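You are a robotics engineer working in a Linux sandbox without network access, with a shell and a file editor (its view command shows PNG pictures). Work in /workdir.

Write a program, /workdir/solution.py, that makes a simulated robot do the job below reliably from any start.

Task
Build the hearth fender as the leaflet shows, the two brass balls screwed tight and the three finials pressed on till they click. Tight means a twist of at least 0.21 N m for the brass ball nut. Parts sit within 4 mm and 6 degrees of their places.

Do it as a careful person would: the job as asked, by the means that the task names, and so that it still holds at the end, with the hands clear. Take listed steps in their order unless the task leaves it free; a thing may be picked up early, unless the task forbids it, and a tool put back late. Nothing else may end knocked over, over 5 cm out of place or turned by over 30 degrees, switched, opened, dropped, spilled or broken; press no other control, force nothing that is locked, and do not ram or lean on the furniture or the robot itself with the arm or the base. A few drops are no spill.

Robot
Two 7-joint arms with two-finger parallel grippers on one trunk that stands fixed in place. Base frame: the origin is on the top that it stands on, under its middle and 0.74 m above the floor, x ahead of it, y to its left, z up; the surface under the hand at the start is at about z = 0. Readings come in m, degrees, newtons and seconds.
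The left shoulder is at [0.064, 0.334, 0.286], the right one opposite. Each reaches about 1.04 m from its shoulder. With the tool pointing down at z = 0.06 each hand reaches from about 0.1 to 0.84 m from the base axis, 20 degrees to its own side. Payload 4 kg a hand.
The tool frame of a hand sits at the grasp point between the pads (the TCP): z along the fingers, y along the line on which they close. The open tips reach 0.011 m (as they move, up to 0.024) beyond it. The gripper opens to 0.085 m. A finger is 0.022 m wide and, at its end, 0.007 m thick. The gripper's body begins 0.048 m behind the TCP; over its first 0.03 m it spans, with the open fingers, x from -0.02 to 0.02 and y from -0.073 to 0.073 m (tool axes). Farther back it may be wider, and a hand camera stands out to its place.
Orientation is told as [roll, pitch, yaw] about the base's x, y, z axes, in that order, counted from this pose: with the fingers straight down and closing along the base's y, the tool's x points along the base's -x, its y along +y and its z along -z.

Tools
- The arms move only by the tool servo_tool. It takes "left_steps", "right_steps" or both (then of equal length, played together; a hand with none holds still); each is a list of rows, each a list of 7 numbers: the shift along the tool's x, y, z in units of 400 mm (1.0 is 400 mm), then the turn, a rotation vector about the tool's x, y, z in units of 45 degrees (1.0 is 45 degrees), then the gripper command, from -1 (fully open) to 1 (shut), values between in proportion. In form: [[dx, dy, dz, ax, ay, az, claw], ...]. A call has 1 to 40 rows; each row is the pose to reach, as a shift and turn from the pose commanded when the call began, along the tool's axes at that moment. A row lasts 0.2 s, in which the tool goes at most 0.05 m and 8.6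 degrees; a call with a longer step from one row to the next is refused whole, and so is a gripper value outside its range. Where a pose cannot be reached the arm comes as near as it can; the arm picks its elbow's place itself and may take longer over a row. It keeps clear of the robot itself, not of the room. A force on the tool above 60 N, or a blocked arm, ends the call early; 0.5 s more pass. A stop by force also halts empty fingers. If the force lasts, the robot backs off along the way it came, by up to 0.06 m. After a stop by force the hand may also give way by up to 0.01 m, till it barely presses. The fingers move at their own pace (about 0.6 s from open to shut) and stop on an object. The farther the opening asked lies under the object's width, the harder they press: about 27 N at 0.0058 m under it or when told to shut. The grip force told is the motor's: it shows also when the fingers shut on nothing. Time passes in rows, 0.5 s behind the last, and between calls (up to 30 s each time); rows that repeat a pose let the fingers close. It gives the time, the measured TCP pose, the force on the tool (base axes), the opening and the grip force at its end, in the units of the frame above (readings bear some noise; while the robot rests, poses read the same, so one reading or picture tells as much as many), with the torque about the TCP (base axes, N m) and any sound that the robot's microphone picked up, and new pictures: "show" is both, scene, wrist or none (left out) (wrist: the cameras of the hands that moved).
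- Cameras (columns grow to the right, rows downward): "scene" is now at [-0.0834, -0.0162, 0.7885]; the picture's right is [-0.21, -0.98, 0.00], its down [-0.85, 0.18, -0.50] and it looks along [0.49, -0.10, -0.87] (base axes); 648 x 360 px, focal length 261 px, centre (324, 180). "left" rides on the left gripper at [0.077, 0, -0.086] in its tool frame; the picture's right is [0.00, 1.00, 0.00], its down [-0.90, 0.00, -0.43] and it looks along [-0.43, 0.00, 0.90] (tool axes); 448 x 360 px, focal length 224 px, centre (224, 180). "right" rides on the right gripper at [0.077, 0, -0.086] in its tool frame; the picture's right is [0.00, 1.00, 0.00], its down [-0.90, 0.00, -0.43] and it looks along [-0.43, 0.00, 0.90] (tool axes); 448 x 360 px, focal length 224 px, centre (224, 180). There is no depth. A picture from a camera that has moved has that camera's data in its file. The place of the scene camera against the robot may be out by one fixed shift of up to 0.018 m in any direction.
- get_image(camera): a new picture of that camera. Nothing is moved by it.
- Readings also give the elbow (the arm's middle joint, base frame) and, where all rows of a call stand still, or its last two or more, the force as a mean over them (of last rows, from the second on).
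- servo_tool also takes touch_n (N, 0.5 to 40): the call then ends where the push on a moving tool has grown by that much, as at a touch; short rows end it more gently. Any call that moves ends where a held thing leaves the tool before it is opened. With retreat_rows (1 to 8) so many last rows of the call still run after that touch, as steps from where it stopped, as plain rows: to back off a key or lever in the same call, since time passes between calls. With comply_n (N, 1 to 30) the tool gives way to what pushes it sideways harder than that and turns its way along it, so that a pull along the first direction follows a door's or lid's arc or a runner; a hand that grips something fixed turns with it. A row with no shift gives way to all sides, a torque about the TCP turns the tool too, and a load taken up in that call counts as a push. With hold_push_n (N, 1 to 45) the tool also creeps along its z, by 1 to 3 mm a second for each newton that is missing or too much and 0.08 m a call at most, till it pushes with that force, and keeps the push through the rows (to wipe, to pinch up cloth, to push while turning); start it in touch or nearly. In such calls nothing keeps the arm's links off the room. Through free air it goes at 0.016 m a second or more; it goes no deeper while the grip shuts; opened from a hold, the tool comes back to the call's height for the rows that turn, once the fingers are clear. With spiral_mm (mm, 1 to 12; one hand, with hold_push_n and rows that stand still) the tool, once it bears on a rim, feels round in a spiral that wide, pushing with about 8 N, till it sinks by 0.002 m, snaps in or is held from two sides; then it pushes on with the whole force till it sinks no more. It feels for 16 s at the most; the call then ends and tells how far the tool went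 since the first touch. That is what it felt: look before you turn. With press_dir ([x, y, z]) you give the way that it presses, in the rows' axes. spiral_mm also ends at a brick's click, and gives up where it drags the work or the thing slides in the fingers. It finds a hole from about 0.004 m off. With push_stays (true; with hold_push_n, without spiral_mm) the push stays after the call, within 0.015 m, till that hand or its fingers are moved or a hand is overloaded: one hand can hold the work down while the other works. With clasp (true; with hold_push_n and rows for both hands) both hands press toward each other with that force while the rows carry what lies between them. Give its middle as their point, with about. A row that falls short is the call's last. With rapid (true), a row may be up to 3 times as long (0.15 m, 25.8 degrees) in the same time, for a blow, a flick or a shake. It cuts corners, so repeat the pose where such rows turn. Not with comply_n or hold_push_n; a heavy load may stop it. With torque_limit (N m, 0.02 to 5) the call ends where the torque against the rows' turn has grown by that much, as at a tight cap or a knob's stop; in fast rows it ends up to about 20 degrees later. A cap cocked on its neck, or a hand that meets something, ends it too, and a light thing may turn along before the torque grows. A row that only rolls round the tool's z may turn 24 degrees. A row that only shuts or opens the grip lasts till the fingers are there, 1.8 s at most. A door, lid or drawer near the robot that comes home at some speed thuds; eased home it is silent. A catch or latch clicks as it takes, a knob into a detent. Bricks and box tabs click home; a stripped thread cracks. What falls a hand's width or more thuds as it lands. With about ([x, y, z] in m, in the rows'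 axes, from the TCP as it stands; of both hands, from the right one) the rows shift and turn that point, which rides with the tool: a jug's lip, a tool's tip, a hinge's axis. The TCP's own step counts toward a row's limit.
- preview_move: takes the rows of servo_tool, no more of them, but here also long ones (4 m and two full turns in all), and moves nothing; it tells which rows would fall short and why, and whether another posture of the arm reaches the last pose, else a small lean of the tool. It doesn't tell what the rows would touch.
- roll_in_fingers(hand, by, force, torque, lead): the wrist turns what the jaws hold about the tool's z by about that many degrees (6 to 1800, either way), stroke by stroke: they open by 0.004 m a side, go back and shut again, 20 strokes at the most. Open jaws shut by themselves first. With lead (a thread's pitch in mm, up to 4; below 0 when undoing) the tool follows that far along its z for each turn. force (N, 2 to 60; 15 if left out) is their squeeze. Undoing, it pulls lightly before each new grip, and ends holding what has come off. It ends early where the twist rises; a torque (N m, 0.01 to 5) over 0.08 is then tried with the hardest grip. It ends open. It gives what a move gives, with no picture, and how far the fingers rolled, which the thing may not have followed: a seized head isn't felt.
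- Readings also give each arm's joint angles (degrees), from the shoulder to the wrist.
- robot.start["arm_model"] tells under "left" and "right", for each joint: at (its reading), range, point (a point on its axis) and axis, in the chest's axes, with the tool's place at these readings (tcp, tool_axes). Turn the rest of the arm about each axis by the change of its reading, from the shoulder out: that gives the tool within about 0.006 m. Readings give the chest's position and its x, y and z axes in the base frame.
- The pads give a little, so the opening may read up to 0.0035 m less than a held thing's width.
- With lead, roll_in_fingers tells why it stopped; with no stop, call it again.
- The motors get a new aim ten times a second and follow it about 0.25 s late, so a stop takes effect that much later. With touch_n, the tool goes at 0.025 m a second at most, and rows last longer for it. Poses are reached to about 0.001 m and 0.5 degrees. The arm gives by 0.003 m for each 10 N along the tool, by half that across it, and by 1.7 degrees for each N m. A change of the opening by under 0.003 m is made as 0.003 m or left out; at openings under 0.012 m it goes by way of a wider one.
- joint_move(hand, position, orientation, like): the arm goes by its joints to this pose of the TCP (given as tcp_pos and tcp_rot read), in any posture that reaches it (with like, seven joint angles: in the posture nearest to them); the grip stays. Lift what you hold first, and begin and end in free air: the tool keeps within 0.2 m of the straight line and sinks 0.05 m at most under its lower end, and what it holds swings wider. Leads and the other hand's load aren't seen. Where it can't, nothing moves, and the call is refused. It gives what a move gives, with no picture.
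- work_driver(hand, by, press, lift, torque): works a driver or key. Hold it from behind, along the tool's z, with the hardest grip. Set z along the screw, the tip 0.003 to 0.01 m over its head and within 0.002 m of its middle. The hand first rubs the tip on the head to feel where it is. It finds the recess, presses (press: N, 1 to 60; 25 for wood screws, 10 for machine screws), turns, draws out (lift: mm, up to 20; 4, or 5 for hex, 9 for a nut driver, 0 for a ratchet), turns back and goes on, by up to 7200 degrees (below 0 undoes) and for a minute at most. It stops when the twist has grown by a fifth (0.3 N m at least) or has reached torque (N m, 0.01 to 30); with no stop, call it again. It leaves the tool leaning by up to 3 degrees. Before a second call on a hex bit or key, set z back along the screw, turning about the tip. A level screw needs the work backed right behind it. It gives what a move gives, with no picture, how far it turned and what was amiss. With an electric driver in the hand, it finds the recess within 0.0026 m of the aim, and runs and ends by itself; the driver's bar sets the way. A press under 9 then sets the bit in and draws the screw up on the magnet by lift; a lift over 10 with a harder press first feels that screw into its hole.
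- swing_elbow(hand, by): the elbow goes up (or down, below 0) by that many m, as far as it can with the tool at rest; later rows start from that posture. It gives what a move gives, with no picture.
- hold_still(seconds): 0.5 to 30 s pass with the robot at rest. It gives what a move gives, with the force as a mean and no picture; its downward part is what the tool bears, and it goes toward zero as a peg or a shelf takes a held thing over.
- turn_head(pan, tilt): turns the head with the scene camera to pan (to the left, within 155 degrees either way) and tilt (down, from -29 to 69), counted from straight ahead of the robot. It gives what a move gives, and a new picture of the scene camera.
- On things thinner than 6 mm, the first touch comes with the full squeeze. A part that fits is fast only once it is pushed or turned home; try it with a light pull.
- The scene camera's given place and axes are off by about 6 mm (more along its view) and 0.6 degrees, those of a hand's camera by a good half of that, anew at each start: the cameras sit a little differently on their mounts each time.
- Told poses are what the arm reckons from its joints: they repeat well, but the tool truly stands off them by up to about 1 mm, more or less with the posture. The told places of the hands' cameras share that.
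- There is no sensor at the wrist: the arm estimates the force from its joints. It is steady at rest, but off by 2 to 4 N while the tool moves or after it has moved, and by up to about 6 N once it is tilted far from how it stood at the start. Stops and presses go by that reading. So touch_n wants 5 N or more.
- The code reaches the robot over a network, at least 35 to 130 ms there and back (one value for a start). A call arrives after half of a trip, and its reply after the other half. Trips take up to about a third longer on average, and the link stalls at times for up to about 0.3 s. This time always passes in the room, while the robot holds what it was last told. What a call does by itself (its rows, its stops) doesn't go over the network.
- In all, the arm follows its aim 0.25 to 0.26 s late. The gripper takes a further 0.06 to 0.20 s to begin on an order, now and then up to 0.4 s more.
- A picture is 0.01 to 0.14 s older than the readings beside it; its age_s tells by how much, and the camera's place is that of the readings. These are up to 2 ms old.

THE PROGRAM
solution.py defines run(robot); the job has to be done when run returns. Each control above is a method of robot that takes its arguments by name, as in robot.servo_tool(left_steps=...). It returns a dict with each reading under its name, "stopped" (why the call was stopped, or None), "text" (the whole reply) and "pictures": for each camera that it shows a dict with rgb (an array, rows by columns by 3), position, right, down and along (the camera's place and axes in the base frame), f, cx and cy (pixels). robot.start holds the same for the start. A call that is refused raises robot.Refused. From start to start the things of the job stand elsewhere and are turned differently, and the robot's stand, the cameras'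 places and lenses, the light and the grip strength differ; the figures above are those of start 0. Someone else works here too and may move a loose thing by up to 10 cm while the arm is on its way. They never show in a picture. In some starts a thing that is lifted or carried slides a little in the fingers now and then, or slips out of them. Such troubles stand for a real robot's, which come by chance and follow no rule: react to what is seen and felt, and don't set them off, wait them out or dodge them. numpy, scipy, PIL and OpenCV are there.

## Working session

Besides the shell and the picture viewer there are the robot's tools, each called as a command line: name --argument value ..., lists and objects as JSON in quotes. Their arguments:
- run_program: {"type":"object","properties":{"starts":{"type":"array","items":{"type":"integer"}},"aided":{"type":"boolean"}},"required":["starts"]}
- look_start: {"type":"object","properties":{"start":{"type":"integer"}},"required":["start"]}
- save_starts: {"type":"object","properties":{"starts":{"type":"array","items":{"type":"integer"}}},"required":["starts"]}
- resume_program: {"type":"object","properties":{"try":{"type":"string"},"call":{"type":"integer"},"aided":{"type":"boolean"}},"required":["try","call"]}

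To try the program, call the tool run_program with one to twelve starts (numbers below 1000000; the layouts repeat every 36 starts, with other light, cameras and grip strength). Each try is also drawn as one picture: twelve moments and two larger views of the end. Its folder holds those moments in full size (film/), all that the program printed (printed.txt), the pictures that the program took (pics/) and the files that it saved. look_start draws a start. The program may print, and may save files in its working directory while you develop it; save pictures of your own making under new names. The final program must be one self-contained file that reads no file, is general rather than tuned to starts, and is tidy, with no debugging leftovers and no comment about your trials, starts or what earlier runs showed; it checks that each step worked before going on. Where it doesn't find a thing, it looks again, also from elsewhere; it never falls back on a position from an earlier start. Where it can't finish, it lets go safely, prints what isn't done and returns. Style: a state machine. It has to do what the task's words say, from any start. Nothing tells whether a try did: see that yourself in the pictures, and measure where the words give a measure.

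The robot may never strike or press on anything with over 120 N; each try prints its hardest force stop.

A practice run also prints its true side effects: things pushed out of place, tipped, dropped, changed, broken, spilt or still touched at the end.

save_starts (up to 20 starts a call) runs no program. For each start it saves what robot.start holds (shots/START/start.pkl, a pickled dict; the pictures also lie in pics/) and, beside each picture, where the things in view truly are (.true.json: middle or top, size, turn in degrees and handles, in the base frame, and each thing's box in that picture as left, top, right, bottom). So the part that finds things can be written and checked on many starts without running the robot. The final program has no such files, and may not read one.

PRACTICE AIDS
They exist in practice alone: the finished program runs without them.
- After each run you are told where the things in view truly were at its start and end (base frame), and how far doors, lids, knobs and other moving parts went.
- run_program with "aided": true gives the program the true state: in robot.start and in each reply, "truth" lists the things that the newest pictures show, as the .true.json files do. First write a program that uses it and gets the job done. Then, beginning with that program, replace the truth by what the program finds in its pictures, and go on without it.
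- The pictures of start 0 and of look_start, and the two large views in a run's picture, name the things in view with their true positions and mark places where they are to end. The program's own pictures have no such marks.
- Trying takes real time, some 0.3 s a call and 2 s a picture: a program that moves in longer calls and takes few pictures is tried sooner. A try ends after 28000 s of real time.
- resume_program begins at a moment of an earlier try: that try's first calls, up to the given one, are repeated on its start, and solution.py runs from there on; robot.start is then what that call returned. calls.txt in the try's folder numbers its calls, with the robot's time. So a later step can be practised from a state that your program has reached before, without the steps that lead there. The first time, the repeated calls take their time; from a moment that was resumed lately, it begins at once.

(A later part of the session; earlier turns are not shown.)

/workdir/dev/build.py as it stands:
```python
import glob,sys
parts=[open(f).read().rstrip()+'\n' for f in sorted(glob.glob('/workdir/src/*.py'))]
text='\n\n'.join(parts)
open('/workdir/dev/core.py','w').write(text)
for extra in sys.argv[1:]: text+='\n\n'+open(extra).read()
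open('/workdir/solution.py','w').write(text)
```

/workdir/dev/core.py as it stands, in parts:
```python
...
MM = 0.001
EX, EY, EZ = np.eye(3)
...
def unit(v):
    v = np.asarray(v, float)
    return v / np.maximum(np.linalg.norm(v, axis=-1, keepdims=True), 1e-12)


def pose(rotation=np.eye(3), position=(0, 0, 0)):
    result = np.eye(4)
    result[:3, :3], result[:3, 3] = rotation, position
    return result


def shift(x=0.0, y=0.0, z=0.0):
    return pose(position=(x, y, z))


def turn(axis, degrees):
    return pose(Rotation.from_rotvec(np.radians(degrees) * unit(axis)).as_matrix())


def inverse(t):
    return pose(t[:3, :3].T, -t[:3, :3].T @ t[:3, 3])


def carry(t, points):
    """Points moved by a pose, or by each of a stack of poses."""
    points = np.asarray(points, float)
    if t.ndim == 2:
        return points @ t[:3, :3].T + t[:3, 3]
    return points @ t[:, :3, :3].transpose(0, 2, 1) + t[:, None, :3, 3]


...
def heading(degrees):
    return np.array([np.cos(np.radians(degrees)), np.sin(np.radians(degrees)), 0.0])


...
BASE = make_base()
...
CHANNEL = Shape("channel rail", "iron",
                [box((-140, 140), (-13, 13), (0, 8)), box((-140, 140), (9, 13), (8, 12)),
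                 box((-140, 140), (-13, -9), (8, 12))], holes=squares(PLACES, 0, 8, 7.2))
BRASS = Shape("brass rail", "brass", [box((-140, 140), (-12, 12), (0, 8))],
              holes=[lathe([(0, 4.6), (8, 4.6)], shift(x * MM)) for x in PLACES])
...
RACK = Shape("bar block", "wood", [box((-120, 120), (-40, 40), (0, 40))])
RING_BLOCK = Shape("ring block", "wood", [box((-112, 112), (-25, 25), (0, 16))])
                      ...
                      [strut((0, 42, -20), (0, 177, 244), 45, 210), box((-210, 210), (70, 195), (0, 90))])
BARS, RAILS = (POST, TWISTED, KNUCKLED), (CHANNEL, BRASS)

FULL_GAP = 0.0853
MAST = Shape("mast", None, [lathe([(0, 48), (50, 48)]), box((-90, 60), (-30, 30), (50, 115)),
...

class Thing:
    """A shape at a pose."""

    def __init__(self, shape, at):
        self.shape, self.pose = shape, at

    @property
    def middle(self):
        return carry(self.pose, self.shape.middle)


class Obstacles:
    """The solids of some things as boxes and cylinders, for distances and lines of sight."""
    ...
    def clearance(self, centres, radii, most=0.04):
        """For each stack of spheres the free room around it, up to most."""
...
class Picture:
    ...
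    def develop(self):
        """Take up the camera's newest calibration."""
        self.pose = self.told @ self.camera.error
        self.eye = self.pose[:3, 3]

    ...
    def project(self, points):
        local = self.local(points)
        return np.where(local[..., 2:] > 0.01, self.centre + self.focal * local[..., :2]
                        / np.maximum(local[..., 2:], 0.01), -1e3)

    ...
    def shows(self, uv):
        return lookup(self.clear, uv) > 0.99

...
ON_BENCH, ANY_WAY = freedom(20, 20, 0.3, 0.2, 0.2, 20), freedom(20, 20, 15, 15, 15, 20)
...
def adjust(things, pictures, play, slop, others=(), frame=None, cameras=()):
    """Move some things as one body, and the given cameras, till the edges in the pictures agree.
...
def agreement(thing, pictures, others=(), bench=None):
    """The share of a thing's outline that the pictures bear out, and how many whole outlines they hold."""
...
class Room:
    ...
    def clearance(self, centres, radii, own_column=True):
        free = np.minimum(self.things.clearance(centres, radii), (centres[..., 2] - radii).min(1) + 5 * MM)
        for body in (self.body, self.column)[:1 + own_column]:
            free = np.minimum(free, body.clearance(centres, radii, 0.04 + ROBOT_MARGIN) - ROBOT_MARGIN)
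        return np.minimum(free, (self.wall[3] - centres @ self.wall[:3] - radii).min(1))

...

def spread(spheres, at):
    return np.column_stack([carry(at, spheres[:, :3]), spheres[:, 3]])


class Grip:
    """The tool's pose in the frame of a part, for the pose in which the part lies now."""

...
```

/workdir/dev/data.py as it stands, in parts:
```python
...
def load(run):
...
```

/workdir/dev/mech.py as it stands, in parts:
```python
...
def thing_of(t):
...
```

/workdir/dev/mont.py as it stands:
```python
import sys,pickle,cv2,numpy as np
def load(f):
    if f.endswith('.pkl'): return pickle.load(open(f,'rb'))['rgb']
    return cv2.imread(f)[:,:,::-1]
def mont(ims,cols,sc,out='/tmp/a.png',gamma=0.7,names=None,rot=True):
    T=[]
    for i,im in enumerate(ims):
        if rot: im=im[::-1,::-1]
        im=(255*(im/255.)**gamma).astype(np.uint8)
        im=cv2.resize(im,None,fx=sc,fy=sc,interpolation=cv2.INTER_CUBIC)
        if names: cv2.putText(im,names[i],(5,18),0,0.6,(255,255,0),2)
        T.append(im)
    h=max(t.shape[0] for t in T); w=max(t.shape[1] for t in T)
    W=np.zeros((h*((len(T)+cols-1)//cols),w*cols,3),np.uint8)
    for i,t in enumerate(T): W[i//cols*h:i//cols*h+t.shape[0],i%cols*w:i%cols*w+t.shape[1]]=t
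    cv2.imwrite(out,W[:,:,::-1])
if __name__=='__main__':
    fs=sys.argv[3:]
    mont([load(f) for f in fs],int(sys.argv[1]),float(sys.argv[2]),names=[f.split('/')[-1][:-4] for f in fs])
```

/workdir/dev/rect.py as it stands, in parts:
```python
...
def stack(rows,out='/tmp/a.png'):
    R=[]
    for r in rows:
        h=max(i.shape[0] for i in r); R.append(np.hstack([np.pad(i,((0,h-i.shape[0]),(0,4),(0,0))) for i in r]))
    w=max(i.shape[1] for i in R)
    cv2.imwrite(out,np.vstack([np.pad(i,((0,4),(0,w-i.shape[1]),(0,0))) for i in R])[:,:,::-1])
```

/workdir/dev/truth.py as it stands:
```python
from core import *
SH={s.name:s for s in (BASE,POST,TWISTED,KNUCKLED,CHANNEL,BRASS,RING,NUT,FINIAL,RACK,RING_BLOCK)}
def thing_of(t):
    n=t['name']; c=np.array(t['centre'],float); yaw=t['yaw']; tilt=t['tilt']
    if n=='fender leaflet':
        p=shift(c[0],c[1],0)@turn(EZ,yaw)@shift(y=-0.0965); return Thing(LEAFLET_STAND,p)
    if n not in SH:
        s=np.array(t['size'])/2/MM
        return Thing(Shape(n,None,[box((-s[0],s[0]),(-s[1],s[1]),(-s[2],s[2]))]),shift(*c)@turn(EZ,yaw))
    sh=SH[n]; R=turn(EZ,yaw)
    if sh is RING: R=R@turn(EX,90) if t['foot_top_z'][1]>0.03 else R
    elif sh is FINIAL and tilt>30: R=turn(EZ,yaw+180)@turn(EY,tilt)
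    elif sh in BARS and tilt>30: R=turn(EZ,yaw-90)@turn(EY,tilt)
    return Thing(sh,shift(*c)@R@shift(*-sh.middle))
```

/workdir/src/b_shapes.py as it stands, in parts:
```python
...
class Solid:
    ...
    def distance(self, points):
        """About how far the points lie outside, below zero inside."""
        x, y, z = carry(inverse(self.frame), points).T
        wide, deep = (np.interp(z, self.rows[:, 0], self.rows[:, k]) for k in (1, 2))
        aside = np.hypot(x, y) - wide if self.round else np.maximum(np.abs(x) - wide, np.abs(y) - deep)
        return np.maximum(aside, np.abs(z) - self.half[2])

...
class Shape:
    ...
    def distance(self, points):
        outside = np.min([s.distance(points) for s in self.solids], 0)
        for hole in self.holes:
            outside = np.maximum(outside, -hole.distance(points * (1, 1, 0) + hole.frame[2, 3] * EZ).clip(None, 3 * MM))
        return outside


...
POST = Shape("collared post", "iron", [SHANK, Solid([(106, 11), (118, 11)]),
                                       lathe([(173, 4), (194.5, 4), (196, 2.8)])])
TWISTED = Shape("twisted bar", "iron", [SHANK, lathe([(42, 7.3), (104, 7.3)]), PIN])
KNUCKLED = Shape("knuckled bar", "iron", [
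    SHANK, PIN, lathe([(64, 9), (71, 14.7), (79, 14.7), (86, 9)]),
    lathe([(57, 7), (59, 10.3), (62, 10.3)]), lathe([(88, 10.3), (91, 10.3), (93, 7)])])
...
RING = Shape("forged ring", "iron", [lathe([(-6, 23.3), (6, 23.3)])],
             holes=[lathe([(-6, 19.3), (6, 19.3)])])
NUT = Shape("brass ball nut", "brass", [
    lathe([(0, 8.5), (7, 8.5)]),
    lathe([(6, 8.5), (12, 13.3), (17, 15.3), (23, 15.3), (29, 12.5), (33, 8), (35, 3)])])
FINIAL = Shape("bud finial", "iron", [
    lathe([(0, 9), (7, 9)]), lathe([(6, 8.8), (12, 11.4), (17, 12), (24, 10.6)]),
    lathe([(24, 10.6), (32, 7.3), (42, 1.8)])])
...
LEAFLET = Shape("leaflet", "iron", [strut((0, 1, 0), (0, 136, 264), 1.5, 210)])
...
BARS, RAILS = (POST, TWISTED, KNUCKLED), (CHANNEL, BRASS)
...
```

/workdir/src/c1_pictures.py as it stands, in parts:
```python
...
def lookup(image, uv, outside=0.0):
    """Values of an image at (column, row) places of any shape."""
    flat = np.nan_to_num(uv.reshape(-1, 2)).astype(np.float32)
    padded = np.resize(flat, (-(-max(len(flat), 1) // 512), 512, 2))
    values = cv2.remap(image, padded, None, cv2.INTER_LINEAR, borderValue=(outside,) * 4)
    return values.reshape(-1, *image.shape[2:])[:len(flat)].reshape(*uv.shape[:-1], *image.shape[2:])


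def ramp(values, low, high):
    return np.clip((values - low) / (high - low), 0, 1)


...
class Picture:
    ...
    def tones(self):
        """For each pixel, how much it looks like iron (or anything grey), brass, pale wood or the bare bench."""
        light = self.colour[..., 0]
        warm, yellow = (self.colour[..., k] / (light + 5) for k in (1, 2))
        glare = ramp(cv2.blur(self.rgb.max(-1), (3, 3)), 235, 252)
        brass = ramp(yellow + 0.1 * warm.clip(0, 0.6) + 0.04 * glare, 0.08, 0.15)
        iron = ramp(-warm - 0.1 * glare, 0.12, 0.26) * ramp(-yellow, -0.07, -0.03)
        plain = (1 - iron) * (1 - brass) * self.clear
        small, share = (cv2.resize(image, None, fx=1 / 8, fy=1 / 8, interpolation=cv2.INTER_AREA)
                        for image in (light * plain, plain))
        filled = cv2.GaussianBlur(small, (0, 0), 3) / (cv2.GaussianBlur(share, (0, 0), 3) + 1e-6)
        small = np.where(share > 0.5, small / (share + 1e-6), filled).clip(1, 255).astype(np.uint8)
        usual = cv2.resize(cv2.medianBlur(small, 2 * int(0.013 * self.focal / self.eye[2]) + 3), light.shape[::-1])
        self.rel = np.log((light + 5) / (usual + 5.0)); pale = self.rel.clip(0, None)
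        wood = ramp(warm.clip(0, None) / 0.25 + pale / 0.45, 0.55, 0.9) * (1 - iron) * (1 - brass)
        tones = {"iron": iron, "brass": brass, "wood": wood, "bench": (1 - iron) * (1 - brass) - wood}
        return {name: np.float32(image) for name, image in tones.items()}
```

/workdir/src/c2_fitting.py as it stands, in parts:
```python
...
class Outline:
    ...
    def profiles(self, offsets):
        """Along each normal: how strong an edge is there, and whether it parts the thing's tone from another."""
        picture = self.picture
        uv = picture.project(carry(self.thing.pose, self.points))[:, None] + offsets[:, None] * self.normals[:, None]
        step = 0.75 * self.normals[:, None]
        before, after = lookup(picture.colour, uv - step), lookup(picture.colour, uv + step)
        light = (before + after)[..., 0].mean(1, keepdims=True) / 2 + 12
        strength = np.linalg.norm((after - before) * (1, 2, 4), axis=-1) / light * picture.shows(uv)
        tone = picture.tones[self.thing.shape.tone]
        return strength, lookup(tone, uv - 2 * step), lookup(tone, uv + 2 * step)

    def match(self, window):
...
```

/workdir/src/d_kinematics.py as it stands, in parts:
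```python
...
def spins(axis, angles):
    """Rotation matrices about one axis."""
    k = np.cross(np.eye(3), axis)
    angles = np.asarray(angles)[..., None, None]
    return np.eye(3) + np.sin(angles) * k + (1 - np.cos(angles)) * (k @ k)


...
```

View /tmp/a.png

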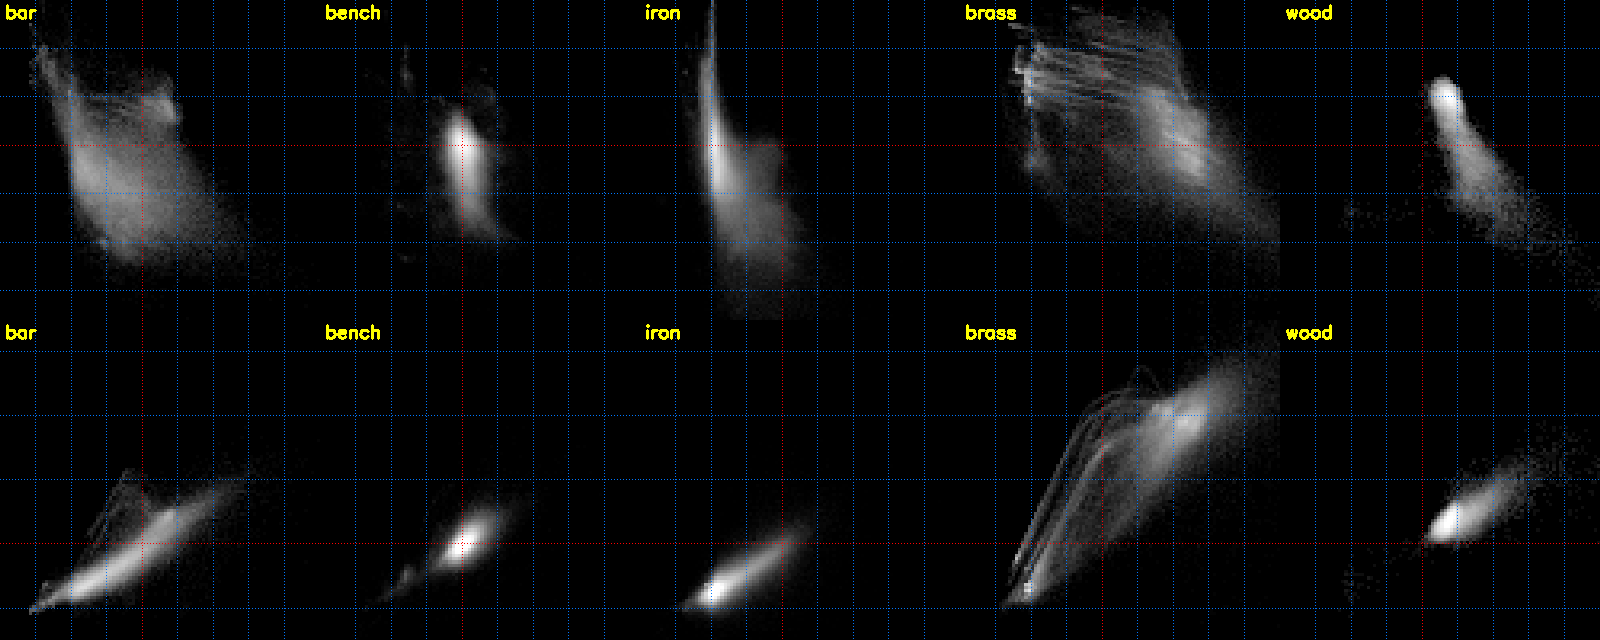

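```bash
cd /workdir && python3 - <<'EOF'
p='/workdir/src/c1_pictures.py'
s=open(p).read()
s=s[:s.index("        glare = ramp(cv2.blur")]
s+='''        plain = ramp(warm, -0.2, -0.1) * ramp(-yellow, -0.12, -0.07) * self.clear
        small, share = (cv2.resize(image, None, fx=1 / 8, fy=1 / 8, interpolation=cv2.INTER_AREA)
                        for image in (light * plain, plain))
        filled = cv2.GaussianBlur(small, (0, 0), 3) / (cv2.GaussianBlur(share, (0, 0), 3) + 1e-6)
        small = np.where(share > 0.5, small / (share + 1e-6), filled).clip(1, 255).astype(np.uint8)
        usual = cv2.resize(cv2.medianBlur(small, 2 * int(0.013 * self.focal / self.eye[2]) + 3), light.shape[::-1])
        pale = np.log((light + 5) / (usual + 5.0))
        glare = ramp(cv2.blur(self.rgb[..., 0], (3, 3)), 235, 250)
        gold = ramp(yellow, 0.08, 0.13)
        iron = ramp(-warm - 0.12 * pale.clip(-1, 0) - 0.1 * glare, 0.11, 0.22) * ramp(-yellow, -0.06, -0.02)
        brass = np.maximum(gold, glare * ramp(pale, 0.25, 0.4) * ramp(self.rgb[..., 1], 235, 250))
        wood = ramp(warm.clip(0, None) / 0.25 + pale.clip(0, None) / 0.45, 0.55, 0.9) * (1 - iron) * (1 - gold)
        tones = {"iron": iron, "brass": brass, "wood": wood, "bench": (1 - iron) * (1 - brass) * (1 - wood)}
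        return {name: np.float32(image) for name, image in tones.items()}
'''
open(p,'w').write(s)
p='/workdir/src/c2_fitting.py'
s=open(p).read()
s=s.replace('''        tone = picture.tones[self.thing.shape.tone]
        return strength, lookup(tone, uv - 2 * step), lookup(tone, uv + 2 * step)
''','''        inner, outer = (lookup(picture.tones[self.thing.shape.tone], uv + k * step) for k in (-2, 2))
        if self.thing.shape.tone == "iron":
            inner = np.maximum(inner, 0.6 * ramp((after - before)[..., 0] / light, 0.12, 0.3))
        return strength, inner, outer
''')
open(p,'w').write(s)
EOF
cat > src/c3_search.py <<'EOF'
# ----------------------------------------------------------------------------- searching the bench

CELL = 3 * MM
LEVELS = np.array([4, 12, 22, 34, 43, 56, 76, 100, 128, 160, 190]) * MM


def plan_view(picture, image, corner, size, height, cell=CELL):
    """An image of the picture as it falls on a grid at this height; rows go with y, columns with x."""
    plane = np.column_stack([cell * EX, cell * EY, np.append(corner, height) - picture.eye])
    lens = np.array([[picture.focal, 0, picture.centre[0]], [0, picture.focal, picture.centre[1]], [0, 0, 1]])
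    return cv2.warpPerspective(image, lens @ picture.pose[:3, :3].T @ plane, tuple(map(int, size)),
                               flags=cv2.INTER_LINEAR | cv2.WARP_INVERSE_MAP)


def steepness(picture):
    """For each pixel the sine of its ray's dip; zero where the robot is in the way."""
    rows, columns = picture.clear.shape
    uv = np.stack(np.meshgrid(np.arange(columns), np.arange(rows)), -1)
    return np.float32((-unit(picture.rays(uv))[..., 2]).clip(0, None) * picture.clear)


class Bench:
    """The bench top as a rectangle, with the wall behind one of its long sides."""

    def __init__(self, pictures):
        corner, cell, size = np.array([-0.4, -1.4]), 0.008, (230, 350)
        bare = sum(plan_view(p, p.tones["bench"] * (steepness(p) > 0.45), corner, size, 0, cell) for p in pictures)
        seen = sum(plan_view(p, np.float32(steepness(p) > 0.45), corner, size, 0, cell) for p in pictures)
        labels = ndimage.label(ndimage.binary_opening((bare > 0.6 * seen) & (seen > 0.9), np.ones((4, 4))))[0]
        places = corner + cell * np.stack(np.meshgrid(*map(np.arange, size)), -1)
        ahead = labels[(np.abs(places - (0.25, 0)) < (0.2, 0.3)).all(-1) & (labels > 0)]
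        points = places[np.isin(labels, np.flatnonzero(np.bincount(ahead) > 0.05 * len(ahead)))]
        ways = np.array([heading(a)[:2] for a in np.arange(0, 180, 0.5)])
        low, high = np.percentile(points @ ways.T, (0.15, 99.85), axis=0)
        k = (high - low).argmin()
        back = np.append(ways[k], 0) * (1 if high[k] > -low[k] else -1)
        self.axes = np.array([np.cross(back, EZ), back])
        self.low, self.high = np.percentile(points @ self.axes[:, :2].T, (0.05, 99.95), axis=0)

    def contains(self, points, margin=0.0):
        places = points @ self.axes.T
        return ((places > self.low + margin) & (places < self.high - margin)).all(-1)

    def behind(self, picture, uv):
        rays = picture.rays(uv)
        return self.contains(picture.eye + rays * picture.eye[2] / np.maximum(-rays[:, 2:], 1e-3), 0.01)


def rested(shape, rotation, rise=0.0):
    """The pose in which a shape, turned so, touches the bench with its middle over the origin."""
    at = rotation @ shift(*-shape.middle)
    return shift(z=rise - carry(at, shape.vertices)[:, 2].min()) @ at


def rests(shape):
    """The poses in which a shape stays on the bench."""
    tilts = {RING: (90, 0), NUT: (0, 70), FINIAL: (89, 0), POST: (0, 87.3), TWISTED: (0, 90), KNUCKLED: (95.2, 0)}
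    return [rested(shape, turn(EY, tilt)) for tilt in tilts.get(shape, [0])]


def odd_rests(shape):
    """Poses of a shape that lies on other things, or has fallen."""
    long_ = shape in BARS + RAILS
    lying = turn(EY, 0 if shape in RAILS else 90)
    poses = [rested(shape, turn(EY, tilt) @ lying, rise * MM)
             for tilt in ((0, 14, -14, 30, -30) if long_ else (0, 25, -25)) for rise in (0, 12, 26, 42)]
    return poses + [rested(shape, turn(EX, roll)) for roll in (90, 180) if shape in RAILS]


def scattered(points, count):
    """So many of the points, spread evenly."""
    chosen, gaps = [], np.full(len(points), np.inf)
    for _ in range(min(count, len(points))):
        chosen.append(gaps.argmax())
        gaps = np.minimum(gaps, np.linalg.norm(points - points[chosen[-1]], axis=1))
    return points[chosen]


def stencil(shape, rest):
    """Points of the search levels that lie in a resting shape, and points close around it."""
    corners = carry(rest, shape.vertices)
    low, high = corners.min(0), corners.max(0)
    step = max(1.5 * MM, np.sqrt(np.prod((high - low)[:2])) / 50)
    levels = LEVELS[(LEVELS > low[2]) & (LEVELS < high[2])]
    levels = levels if len(levels) else LEVELS[[np.abs(LEVELS - (low[2] + high[2]) / 2).argmin()]]
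    grid = np.stack(np.meshgrid(*(np.arange(a - 0.012, b + 0.012, step) for a, b in zip(low[:2], high[:2])), levels), -1)
    grid = grid.reshape(-1, 3)
    depth = shape.distance(carry(inverse(rest), grid))
    return scattered(grid[depth < depth.min().clip(-3 * MM, None) + 1.8 * MM], 150), scattered(grid[np.abs(depth - 6 * MM) < 3 * MM], 150)


class Field:
    """How much each place over a part of the bench looks like each tone, as a mean over some pictures."""

    def __init__(self, pictures, bench, low, high):
        self.corner = np.asarray(low[:2]) - 0.15
        size = ((np.asarray(high[:2]) + 0.15 - self.corner) / CELL).astype(int)
        sums = np.zeros((len(LEVELS), size[1], size[0], 4), np.float32)
        for picture in pictures:
            weight = ramp(steepness(picture), 0.35, 1) ** 2 / np.float32(picture.eye[2])
            image = np.dstack([picture.tones[t] * weight for t in ("iron", "brass", "wood")] + [weight])
            for level, height in enumerate(LEVELS):
                if height < picture.eye[2] - 0.05:
                    sums[level] += plan_view(picture, image, self.corner, size, height)
        self.maps = {t: sums[..., k] / (sums[..., 3] + 0.03) for k, t in enumerate(("iron", "brass", "wood"))}
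        places = self.corner + CELL * np.stack(np.meshgrid(*map(np.arange, size)), -1)
        self.wanted = ((places > low[:2]) & (places < high[:2])).all(-1)
        self.wanted &= bench.contains(np.dstack([places, 0 * places[..., :1]]))

    def means(self, tone, points, cells, yaws):
        """For each cell and yaw the tone's mean over the points, turned by that yaw and put on that cell."""
        field = self.maps[tone]
        turned = np.round(points @ spins(EZ, yaws).transpose(0, 2, 1) / CELL).astype(np.int32)
        levels = np.abs(points[:, 2:] - LEVELS).argmin(1)
        offsets = (levels * field.shape[1] + turned[..., 1]) * field.shape[2] + turned[..., 0]
        return np.stack([field.take(cells[:, None] + row, mode="clip").mean(1) for row in offsets], 1)

    def proposals(self, shape, rest, count):
        """The likeliest poses of a resting shape, each with its score."""
        inside, outside = stencil(shape, rest)
        anchor = inside[np.linalg.norm(inside - inside.mean(0), axis=1).argmin()]
        inside, outside = inside - anchor * (1, 1, 0), outside - anchor * (1, 1, 0)
        radius = np.linalg.norm(inside[:, :2], axis=1).max()
        notch = min(2.5 * CELL / radius, 0.5)
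        likely = (self.maps[shape.tone][np.abs(LEVELS - anchor[2]).argmin()] > 0.4) & self.wanted
        likely &= ndimage.distance_transform_cdt(likely) * CELL < (0.1 if shape is LEAFLET else 0.055)
        likely[::2, ::2] = likely[1::2, 1::2] = False
        cells, yaws, width = np.flatnonzero(likely), np.arange(0, 2 * np.pi, notch), likely.shape[1]

        def scores(points, cells, yaws):
            return (self.means(shape.tone, inside[:points], cells, yaws)
                    - self.means(shape.tone, outside[:points], cells, yaws))

        cells = cells[np.argsort(-scores(14, cells, yaws).max(1))[:1500]]
        table, found = scores(60, cells, yaws), []
        around = (np.arange(-3, 4)[:, None] * width + np.arange(-3, 4)).ravel()
        while len(found) < count and table.size and table.max() > 0.12:
            row, column = np.unravel_index(table.argmax(), table.shape)
            near, fine = cells[row] + around, yaws[column] + np.linspace(-notch, notch, 5)
            close = scores(150, near, fine)
            k, j = np.unravel_index(close.argmax(), close.shape)
            place = self.corner + CELL * np.array([near[k] % width, near[k] // width])
            found.append((close.max(), shift(*place) @ turn(EZ, np.degrees(fine[j])) @ shift(*-anchor[:2]) @ rest))
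            gaps = np.hypot(cells % width - cells[row] % width, cells // width - cells[row] // width) * CELL
            table[gaps < max(0.012, 0.35 * radius)] = 0
        return found
EOF
python3 - <<'EOF'
import os
os.rename('/workdir/src/d_kinematics.py','/workdir/src/b2_kinematics.py'); os.rename('/workdir/src/b_shapes.py','/workdir/src/b1_shapes.py')
EOF
python3 dev/build.py; cat > /tmp/w/t10.py <<'EOF'
import sys,time; sys.path[:0]=['/workdir/dev']
from data import *
ims=[]
for run in (0,5,17,30,6,9,21,26,28,29,32,13,33,19,23):
    d,pics,cams=load(run); T=[thing_of(t) for t in d['truth']]
    t0=time.time(); b=Bench(pics[:2]); print(run,b.axes[1].round(3),b.low.round(3),b.high.round(3),round(time.time()-t0,2))
    if run in(0,32,13,33):
        corner, cell, size = np.array([-0.4, -1.4]), 0.008, (230, 350)
        im=np.uint8(np.max([plan_view(p,p.rgb*(steepness(p)>0.45)[...,None],corner,size,0,cell) for p in pics[:2]],0))
        places = corner + cell * np.stack(np.meshgrid(*map(np.arange, size)), -1)
        im[cv2.Canny(np.uint8(255*b.contains(np.dstack([places,0*places[...,:1]]))),10,100)>0]=(255,0,0)
        ims.append(im.transpose(1,0,2)[::-1,::-1].copy())
mont(ims,2,2,gamma=0.6,rot=False)
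EOF
python3 /tmp/w/t10.py
```

```text
0 [1. 0. 0.] [-1.296 -0.08 ] [0.776 0.752] 0.15
5 [1. 0. 0.] [-1.392 -0.056] [0.544 0.776] 0.1
17 [1. 0. 0.] [-1.392 -0.056] [0.528 0.76 ] 0.1
30 [0.999 0.044 0.   ] [-1.392 -0.07 ] [0.439 0.744] 0.09
6 [1.    0.009 0.   ] [-1.391 -0.064] [0.523 0.75 ] 0.09
9 [0.999 0.035 0.   ] [-1.392 -0.062] [0.433 0.755] 0.09
21 [1. 0. 0.] [-1.388 -0.056] [0.52 0.76] 0.09
26 [1. 0. 0.] [-1.168 -0.064] [0.936 0.76 ] 0.13
28 [1. 0. 0.] [-1.392 -0.072] [0.716 0.736] 0.1
29 [1. 0. 0.] [-1.392 -0.064] [0.536 0.752] 0.09
32 [1.    0.009 0.   ] [-1.392 -0.06 ] [0.531 0.756] 0.09
13 [0. 1. 0.] [-0.064 -0.408] [1.432 0.416] 0.11
33 [-0.017  1.     0.   ] [-0.078 -0.388] [1.438 0.42 ] 0.09
19 [-0. -1. -0.] [-1.432 -0.392] [0.064 0.408] 0.1
23 [0. 1. 0.] [-0.064 -0.4  ] [1.432 0.416] 0.1
```

View /tmp/a.png

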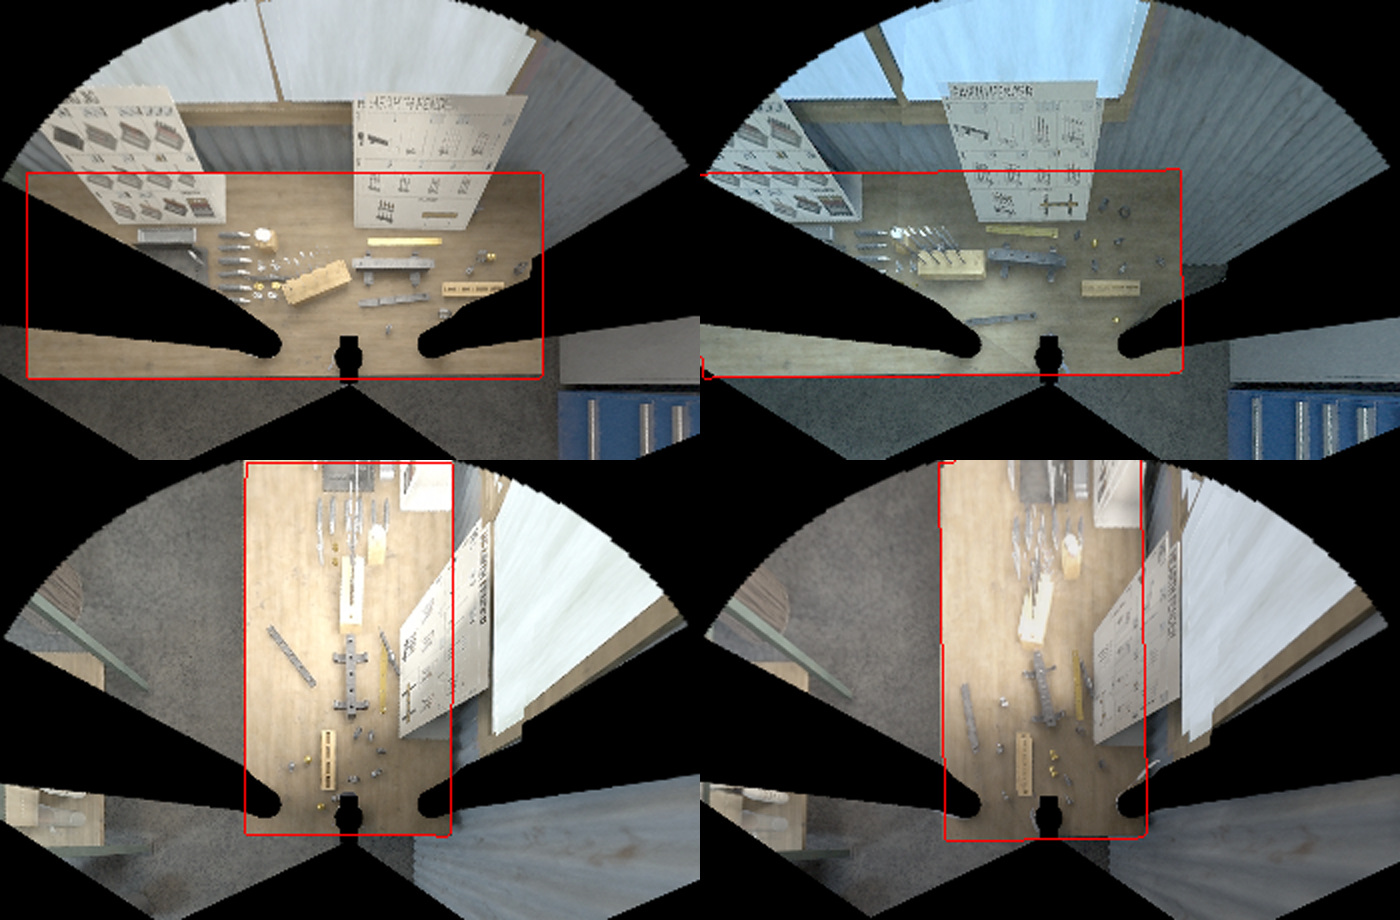

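```bash
cd /workdir && python3 - <<'EOF'
p='/workdir/src/c3_search.py'
s=open(p).read()
a=s.index("        points = places[np.isin"); b=s.index("    def contains")
s=s[:a]+'''        top = np.isin(labels, np.flatnonzero(np.bincount(ahead) > 0.05 * len(ahead)))
        points, rim = places[top], places[ndimage.binary_dilation(top) & ~top & (bare < 0.6 * seen) & (seen > 0.9)]

        def width(degrees):
            return np.ptp(np.percentile(points @ heading(degrees)[:2], (0.2, 99.8)))

        def straightness(degrees):
            across = rim @ heading(degrees)[:2]
            return np.sum(ndimage.gaussian_filter1d(np.histogram(across, np.arange(-2, 2, 0.002))[0] * 1.0, 3) ** 2)

        back = heading(max(min(range(180), key=width) + np.arange(-5, 5, 0.2), key=straightness))
        across = points @ back[:2]
        if np.sum(across > across.max() - 0.25) > np.sum(across < across.min() + 0.25):
            back = -back        # the leaflets stand before the wall and hide much of the top there
        self.axes = np.array([np.cross(back, EZ), back])
        self.low, self.high = np.percentile(points @ self.axes[:, :2].T, (0.05, 99.95), axis=0)
        self.wall = np.append(back, self.high[1] + 0.035)

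'''+s[b:]
s+='''

def best_views(thing, pictures, count):
    """The pictures that show the most of a thing from nearest."""
    corners = carry(thing.pose, thing.shape.vertices)
    worth = [p.shows(p.project(corners)).mean() ** 2 / np.linalg.norm(thing.middle - p.eye) for p in pictures]
    return [pictures[k] for k in np.argsort(worth)[::-1][:count] if worth[k] > 0.15]


def overlaps(thing, others):
    spheres = spread(thing.shape.spheres, thing.pose)
    return Obstacles(others).clearance(spheres[None, :, :3], spheres[:, 3])[0] < -5 * MM


def examine(thing, pictures, known, bench, plays):
    """Fit a thing with each of these freedoms and keep the best; a later one has to be clearly better."""
    views, start, results = best_views(thing, pictures, 5), thing.pose, []
    for k, play in enumerate(plays if views else ()):
        thing.pose = start
        adjust([thing], views, play, 7 * MM, known)
        score, seen = agreement(thing, views, known, bench)
        results.append((score * min(1, 0.6 + seen / 2) - 0.03 * k, k, thing.pose))
        if score < 0.35 and k == 0:
            break
    thing.score, _, thing.pose = max(results, default=(0, 0, start))
    return thing


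def discover(shape, count, field, pictures, known, bench):
    """Up to so many things of this shape that are not yet known, the surest first."""
    found = []
    for poses, plays in ((rests(shape), [ON_BENCH] + [ANY_WAY] * (shape in BARS + RAILS)),
                         (odd_rests(shape) if shape in PARTS else [], [ANY_WAY])):
        proposals = sorted((p for rest in poses for p in field.proposals(shape, rest, count + 4)), key=lambda p: -p[0])
        things = [Thing(shape, at) for _, at in proposals]
        things = [t for t in things if not overlaps(t, known + found)][:2 * count + 5]
        things = sorted((examine(t, pictures, known + found, bench, plays) for t in things), key=lambda t: -t.score)
        for thing in things:
            if thing.score > SURE and len(found) < count and not overlaps(thing, known + found):
                found.append(thing)
        DEBUG.append((shape.name, [(round(t.score, 2), t.middle.round(3).tolist()) for t in things[:count + 3]]))
        if len(found) == count:
            break
    return found


DEBUG = []
SURE = 0.68
'''
open(p,'w').write(s)
p='/workdir/src/b1_shapes.py'
s=open(p).read()
s=s.replace("BARS, RAILS = (POST, TWISTED, KNUCKLED), (CHANNEL, BRASS)\n","BARS, RAILS = (POST, TWISTED, KNUCKLED), (CHANNEL, BRASS)\nPARTS = {POST: 2, TWISTED: 2, KNUCKLED: 1, CHANNEL: 1, BRASS: 1, RING: 4, NUT: 2, FINIAL: 3}\n")
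s=s.replace("        self.shape, self.pose = shape, at\n","        self.shape, self.pose, self.score = shape, at, 1.0\n")
s=s.replace('''class Thing:
''','''def spread(spheres, at):
    return np.column_stack([carry(at, spheres[:, :3]), spheres[:, 3]])


class Thing:
''')
open(p,'w').write(s)
p='/workdir/src/f_plans.py'
s=open(p).read()
s=s.replace('''def spread(spheres, at):
    return np.column_stack([carry(at, spheres[:, :3]), spheres[:, 3]])


''','')
open(p,'w').write(s)
EOF
python3 dev/build.py; cat > /tmp/w/t11.py <<'EOF'
import sys,time; sys.path[:0]=['/workdir/dev']
from data import *
import core
for run in map(int,sys.argv[1:]):
    d,pics,cams=load(run); T=[thing_of(t) for t in d['truth']]
    t0=time.process_time(); b=Bench(pics[:2]); W=pics[2:]
    lo,hi=np.array([-0.1,-0.9]),np.array([1.1,0.7])
    F=Field(W,b,lo,hi); known=discover(BASE,1,F,W,[],b)
    adjust(known,best_views(known[0],W,9),ON_BENCH,0.005,cameras=[cams['left'],cams['right']])
    for p in W: p.develop()
    F=Field(W,b,lo,hi); core.DEBUG.clear()
    for sh,n in((LEAFLET,2),(RACK,1),(RING_BLOCK,1),(CHANNEL,1),(BRASS,1),(KNUCKLED,1),(NUT,2),(RING,4),(FINIAL,3)):
        known+=discover(sh,n,F,W,known,b)
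    print('==',run,b.wall.round(3),'cpu %.1f'%(time.process_time()-t0))
    for name,c in core.DEBUG:
        tr=[np.array(t['centre']) for t in d['truth'] if name in t['name']]
        print('  ',name[-12:].ljust(12),' '.join('%.2f%s'%(s,'(%d)'%(1000*min(np.linalg.norm(m-x) for x in tr)) if tr else '(%.2f,%.2f)'%tuple(m[:2])) for s,m in c))
    pickle.dump(([(t.shape.name,t.pose) for t in known],{k:c.error for k,c in cams.items()}),open(f'/tmp/w/known{run}.pkl','wb'))
EOF
python3 /tmp/w/t11.py 0 5 13
```

```text
== 0 [1.    0.007 0.    0.783] cpu 9.7
   leaflet      0.94(24) 0.21(767) 0.21(701) 0.14(818) 0.09(821)
   leaflet      
   bar block    0.85(0.29,0.12) 0.17(0.26,-0.48) 0.08(0.28,-0.51) 0.04(0.28,-0.44)
   ring block   0.98(0) 0.68(33) 0.64(36) 0.55(75)
   channel rail 0.87(1) 0.65(60) 0.61(27) 0.50(842)
   brass rail   0.84(1) 0.65(52) 0.64(51) 0.57(84)
   knuckled bar 0.98(1) 0.77(394) 0.63(335) 0.63(335)
   ass ball nut 0.99(0) 0.99(0) 0.91(0) 0.83(3) 0.77(3)
   forged ring  0.98(1) 0.97(0) 0.96(0) 0.94(0) 0.66(902) 0.61(860) 0.33(791)
   forged ring  0.90(1075) 0.90(1042) 0.88(1063) 0.88(1062) 0.85(998) 0.84(1040) 0.84(1031)
   bud finial   1.00(1) 0.99(1) 0.98(1) 0.87(809) 0.85(505) 0.80(743)Traceback (most recent call last):
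  File "/tmp/w/t11.py", line 9, in <module>
    adjust(known,best_views(known[0],W,9),ON_BENCH,0.005,cameras=[cams['left'],cams['right']])
                            ~~~~~^^^
IndexError: list index out of range
```

```bash
cd /workdir && cat > /tmp/w/t12.py <<'EOF'
import sys,time; sys.path[:0]=['/workdir/dev']
from data import *
import core
d,pics,cams=load(5); T=[thing_of(t) for t in d['truth']]
b=Bench(pics[:2]); W=pics[2:]
lo,hi=np.array([-0.1,-0.9]),np.array([1.1,0.7])
F=Field(W,b,lo,hi); known=discover(BASE,1,F,W,[],b); print(core.DEBUG,T[0].middle,b.wall)
print([(round(s,2),p[:2,3].round(3)) for s,p in F.proposals(BASE,rests(BASE)[0],3)])
ims=[np.uint8(255*np.dstack([F.maps['wood'][l]+F.maps['brass'][l],F.maps['brass'][l],F.maps['iron'][l]]).clip(0,1)).transpose(1,0,2)[::-1,::-1][80:-60] for l in(1,4)]
mont(ims,1,1.8,gamma=1,rot=False)
EOF
python3 /tmp/w/t12.py
```

```text
[('fender base', [(np.float64(0.63), [0.347, 0.068, 0.023]), (np.float64(0.29), [0.036, -0.522, 0.023]), (np.float64(0.26), [0.347, -0.004, 0.023]), (np.float64(0.24), [0.56, 0.211, 0.023])]), ('fender base', [])] [0.348 0.063 0.023] [1.00000000e+00 7.75081888e-17 0.00000000e+00 8.11000000e-01]
[(np.float32(0.52), array([0.348, 0.066])), (np.float32(0.37), array([0.13 , 0.048])), (np.float32(0.35), array([ 0.346, -0.003]))]
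```

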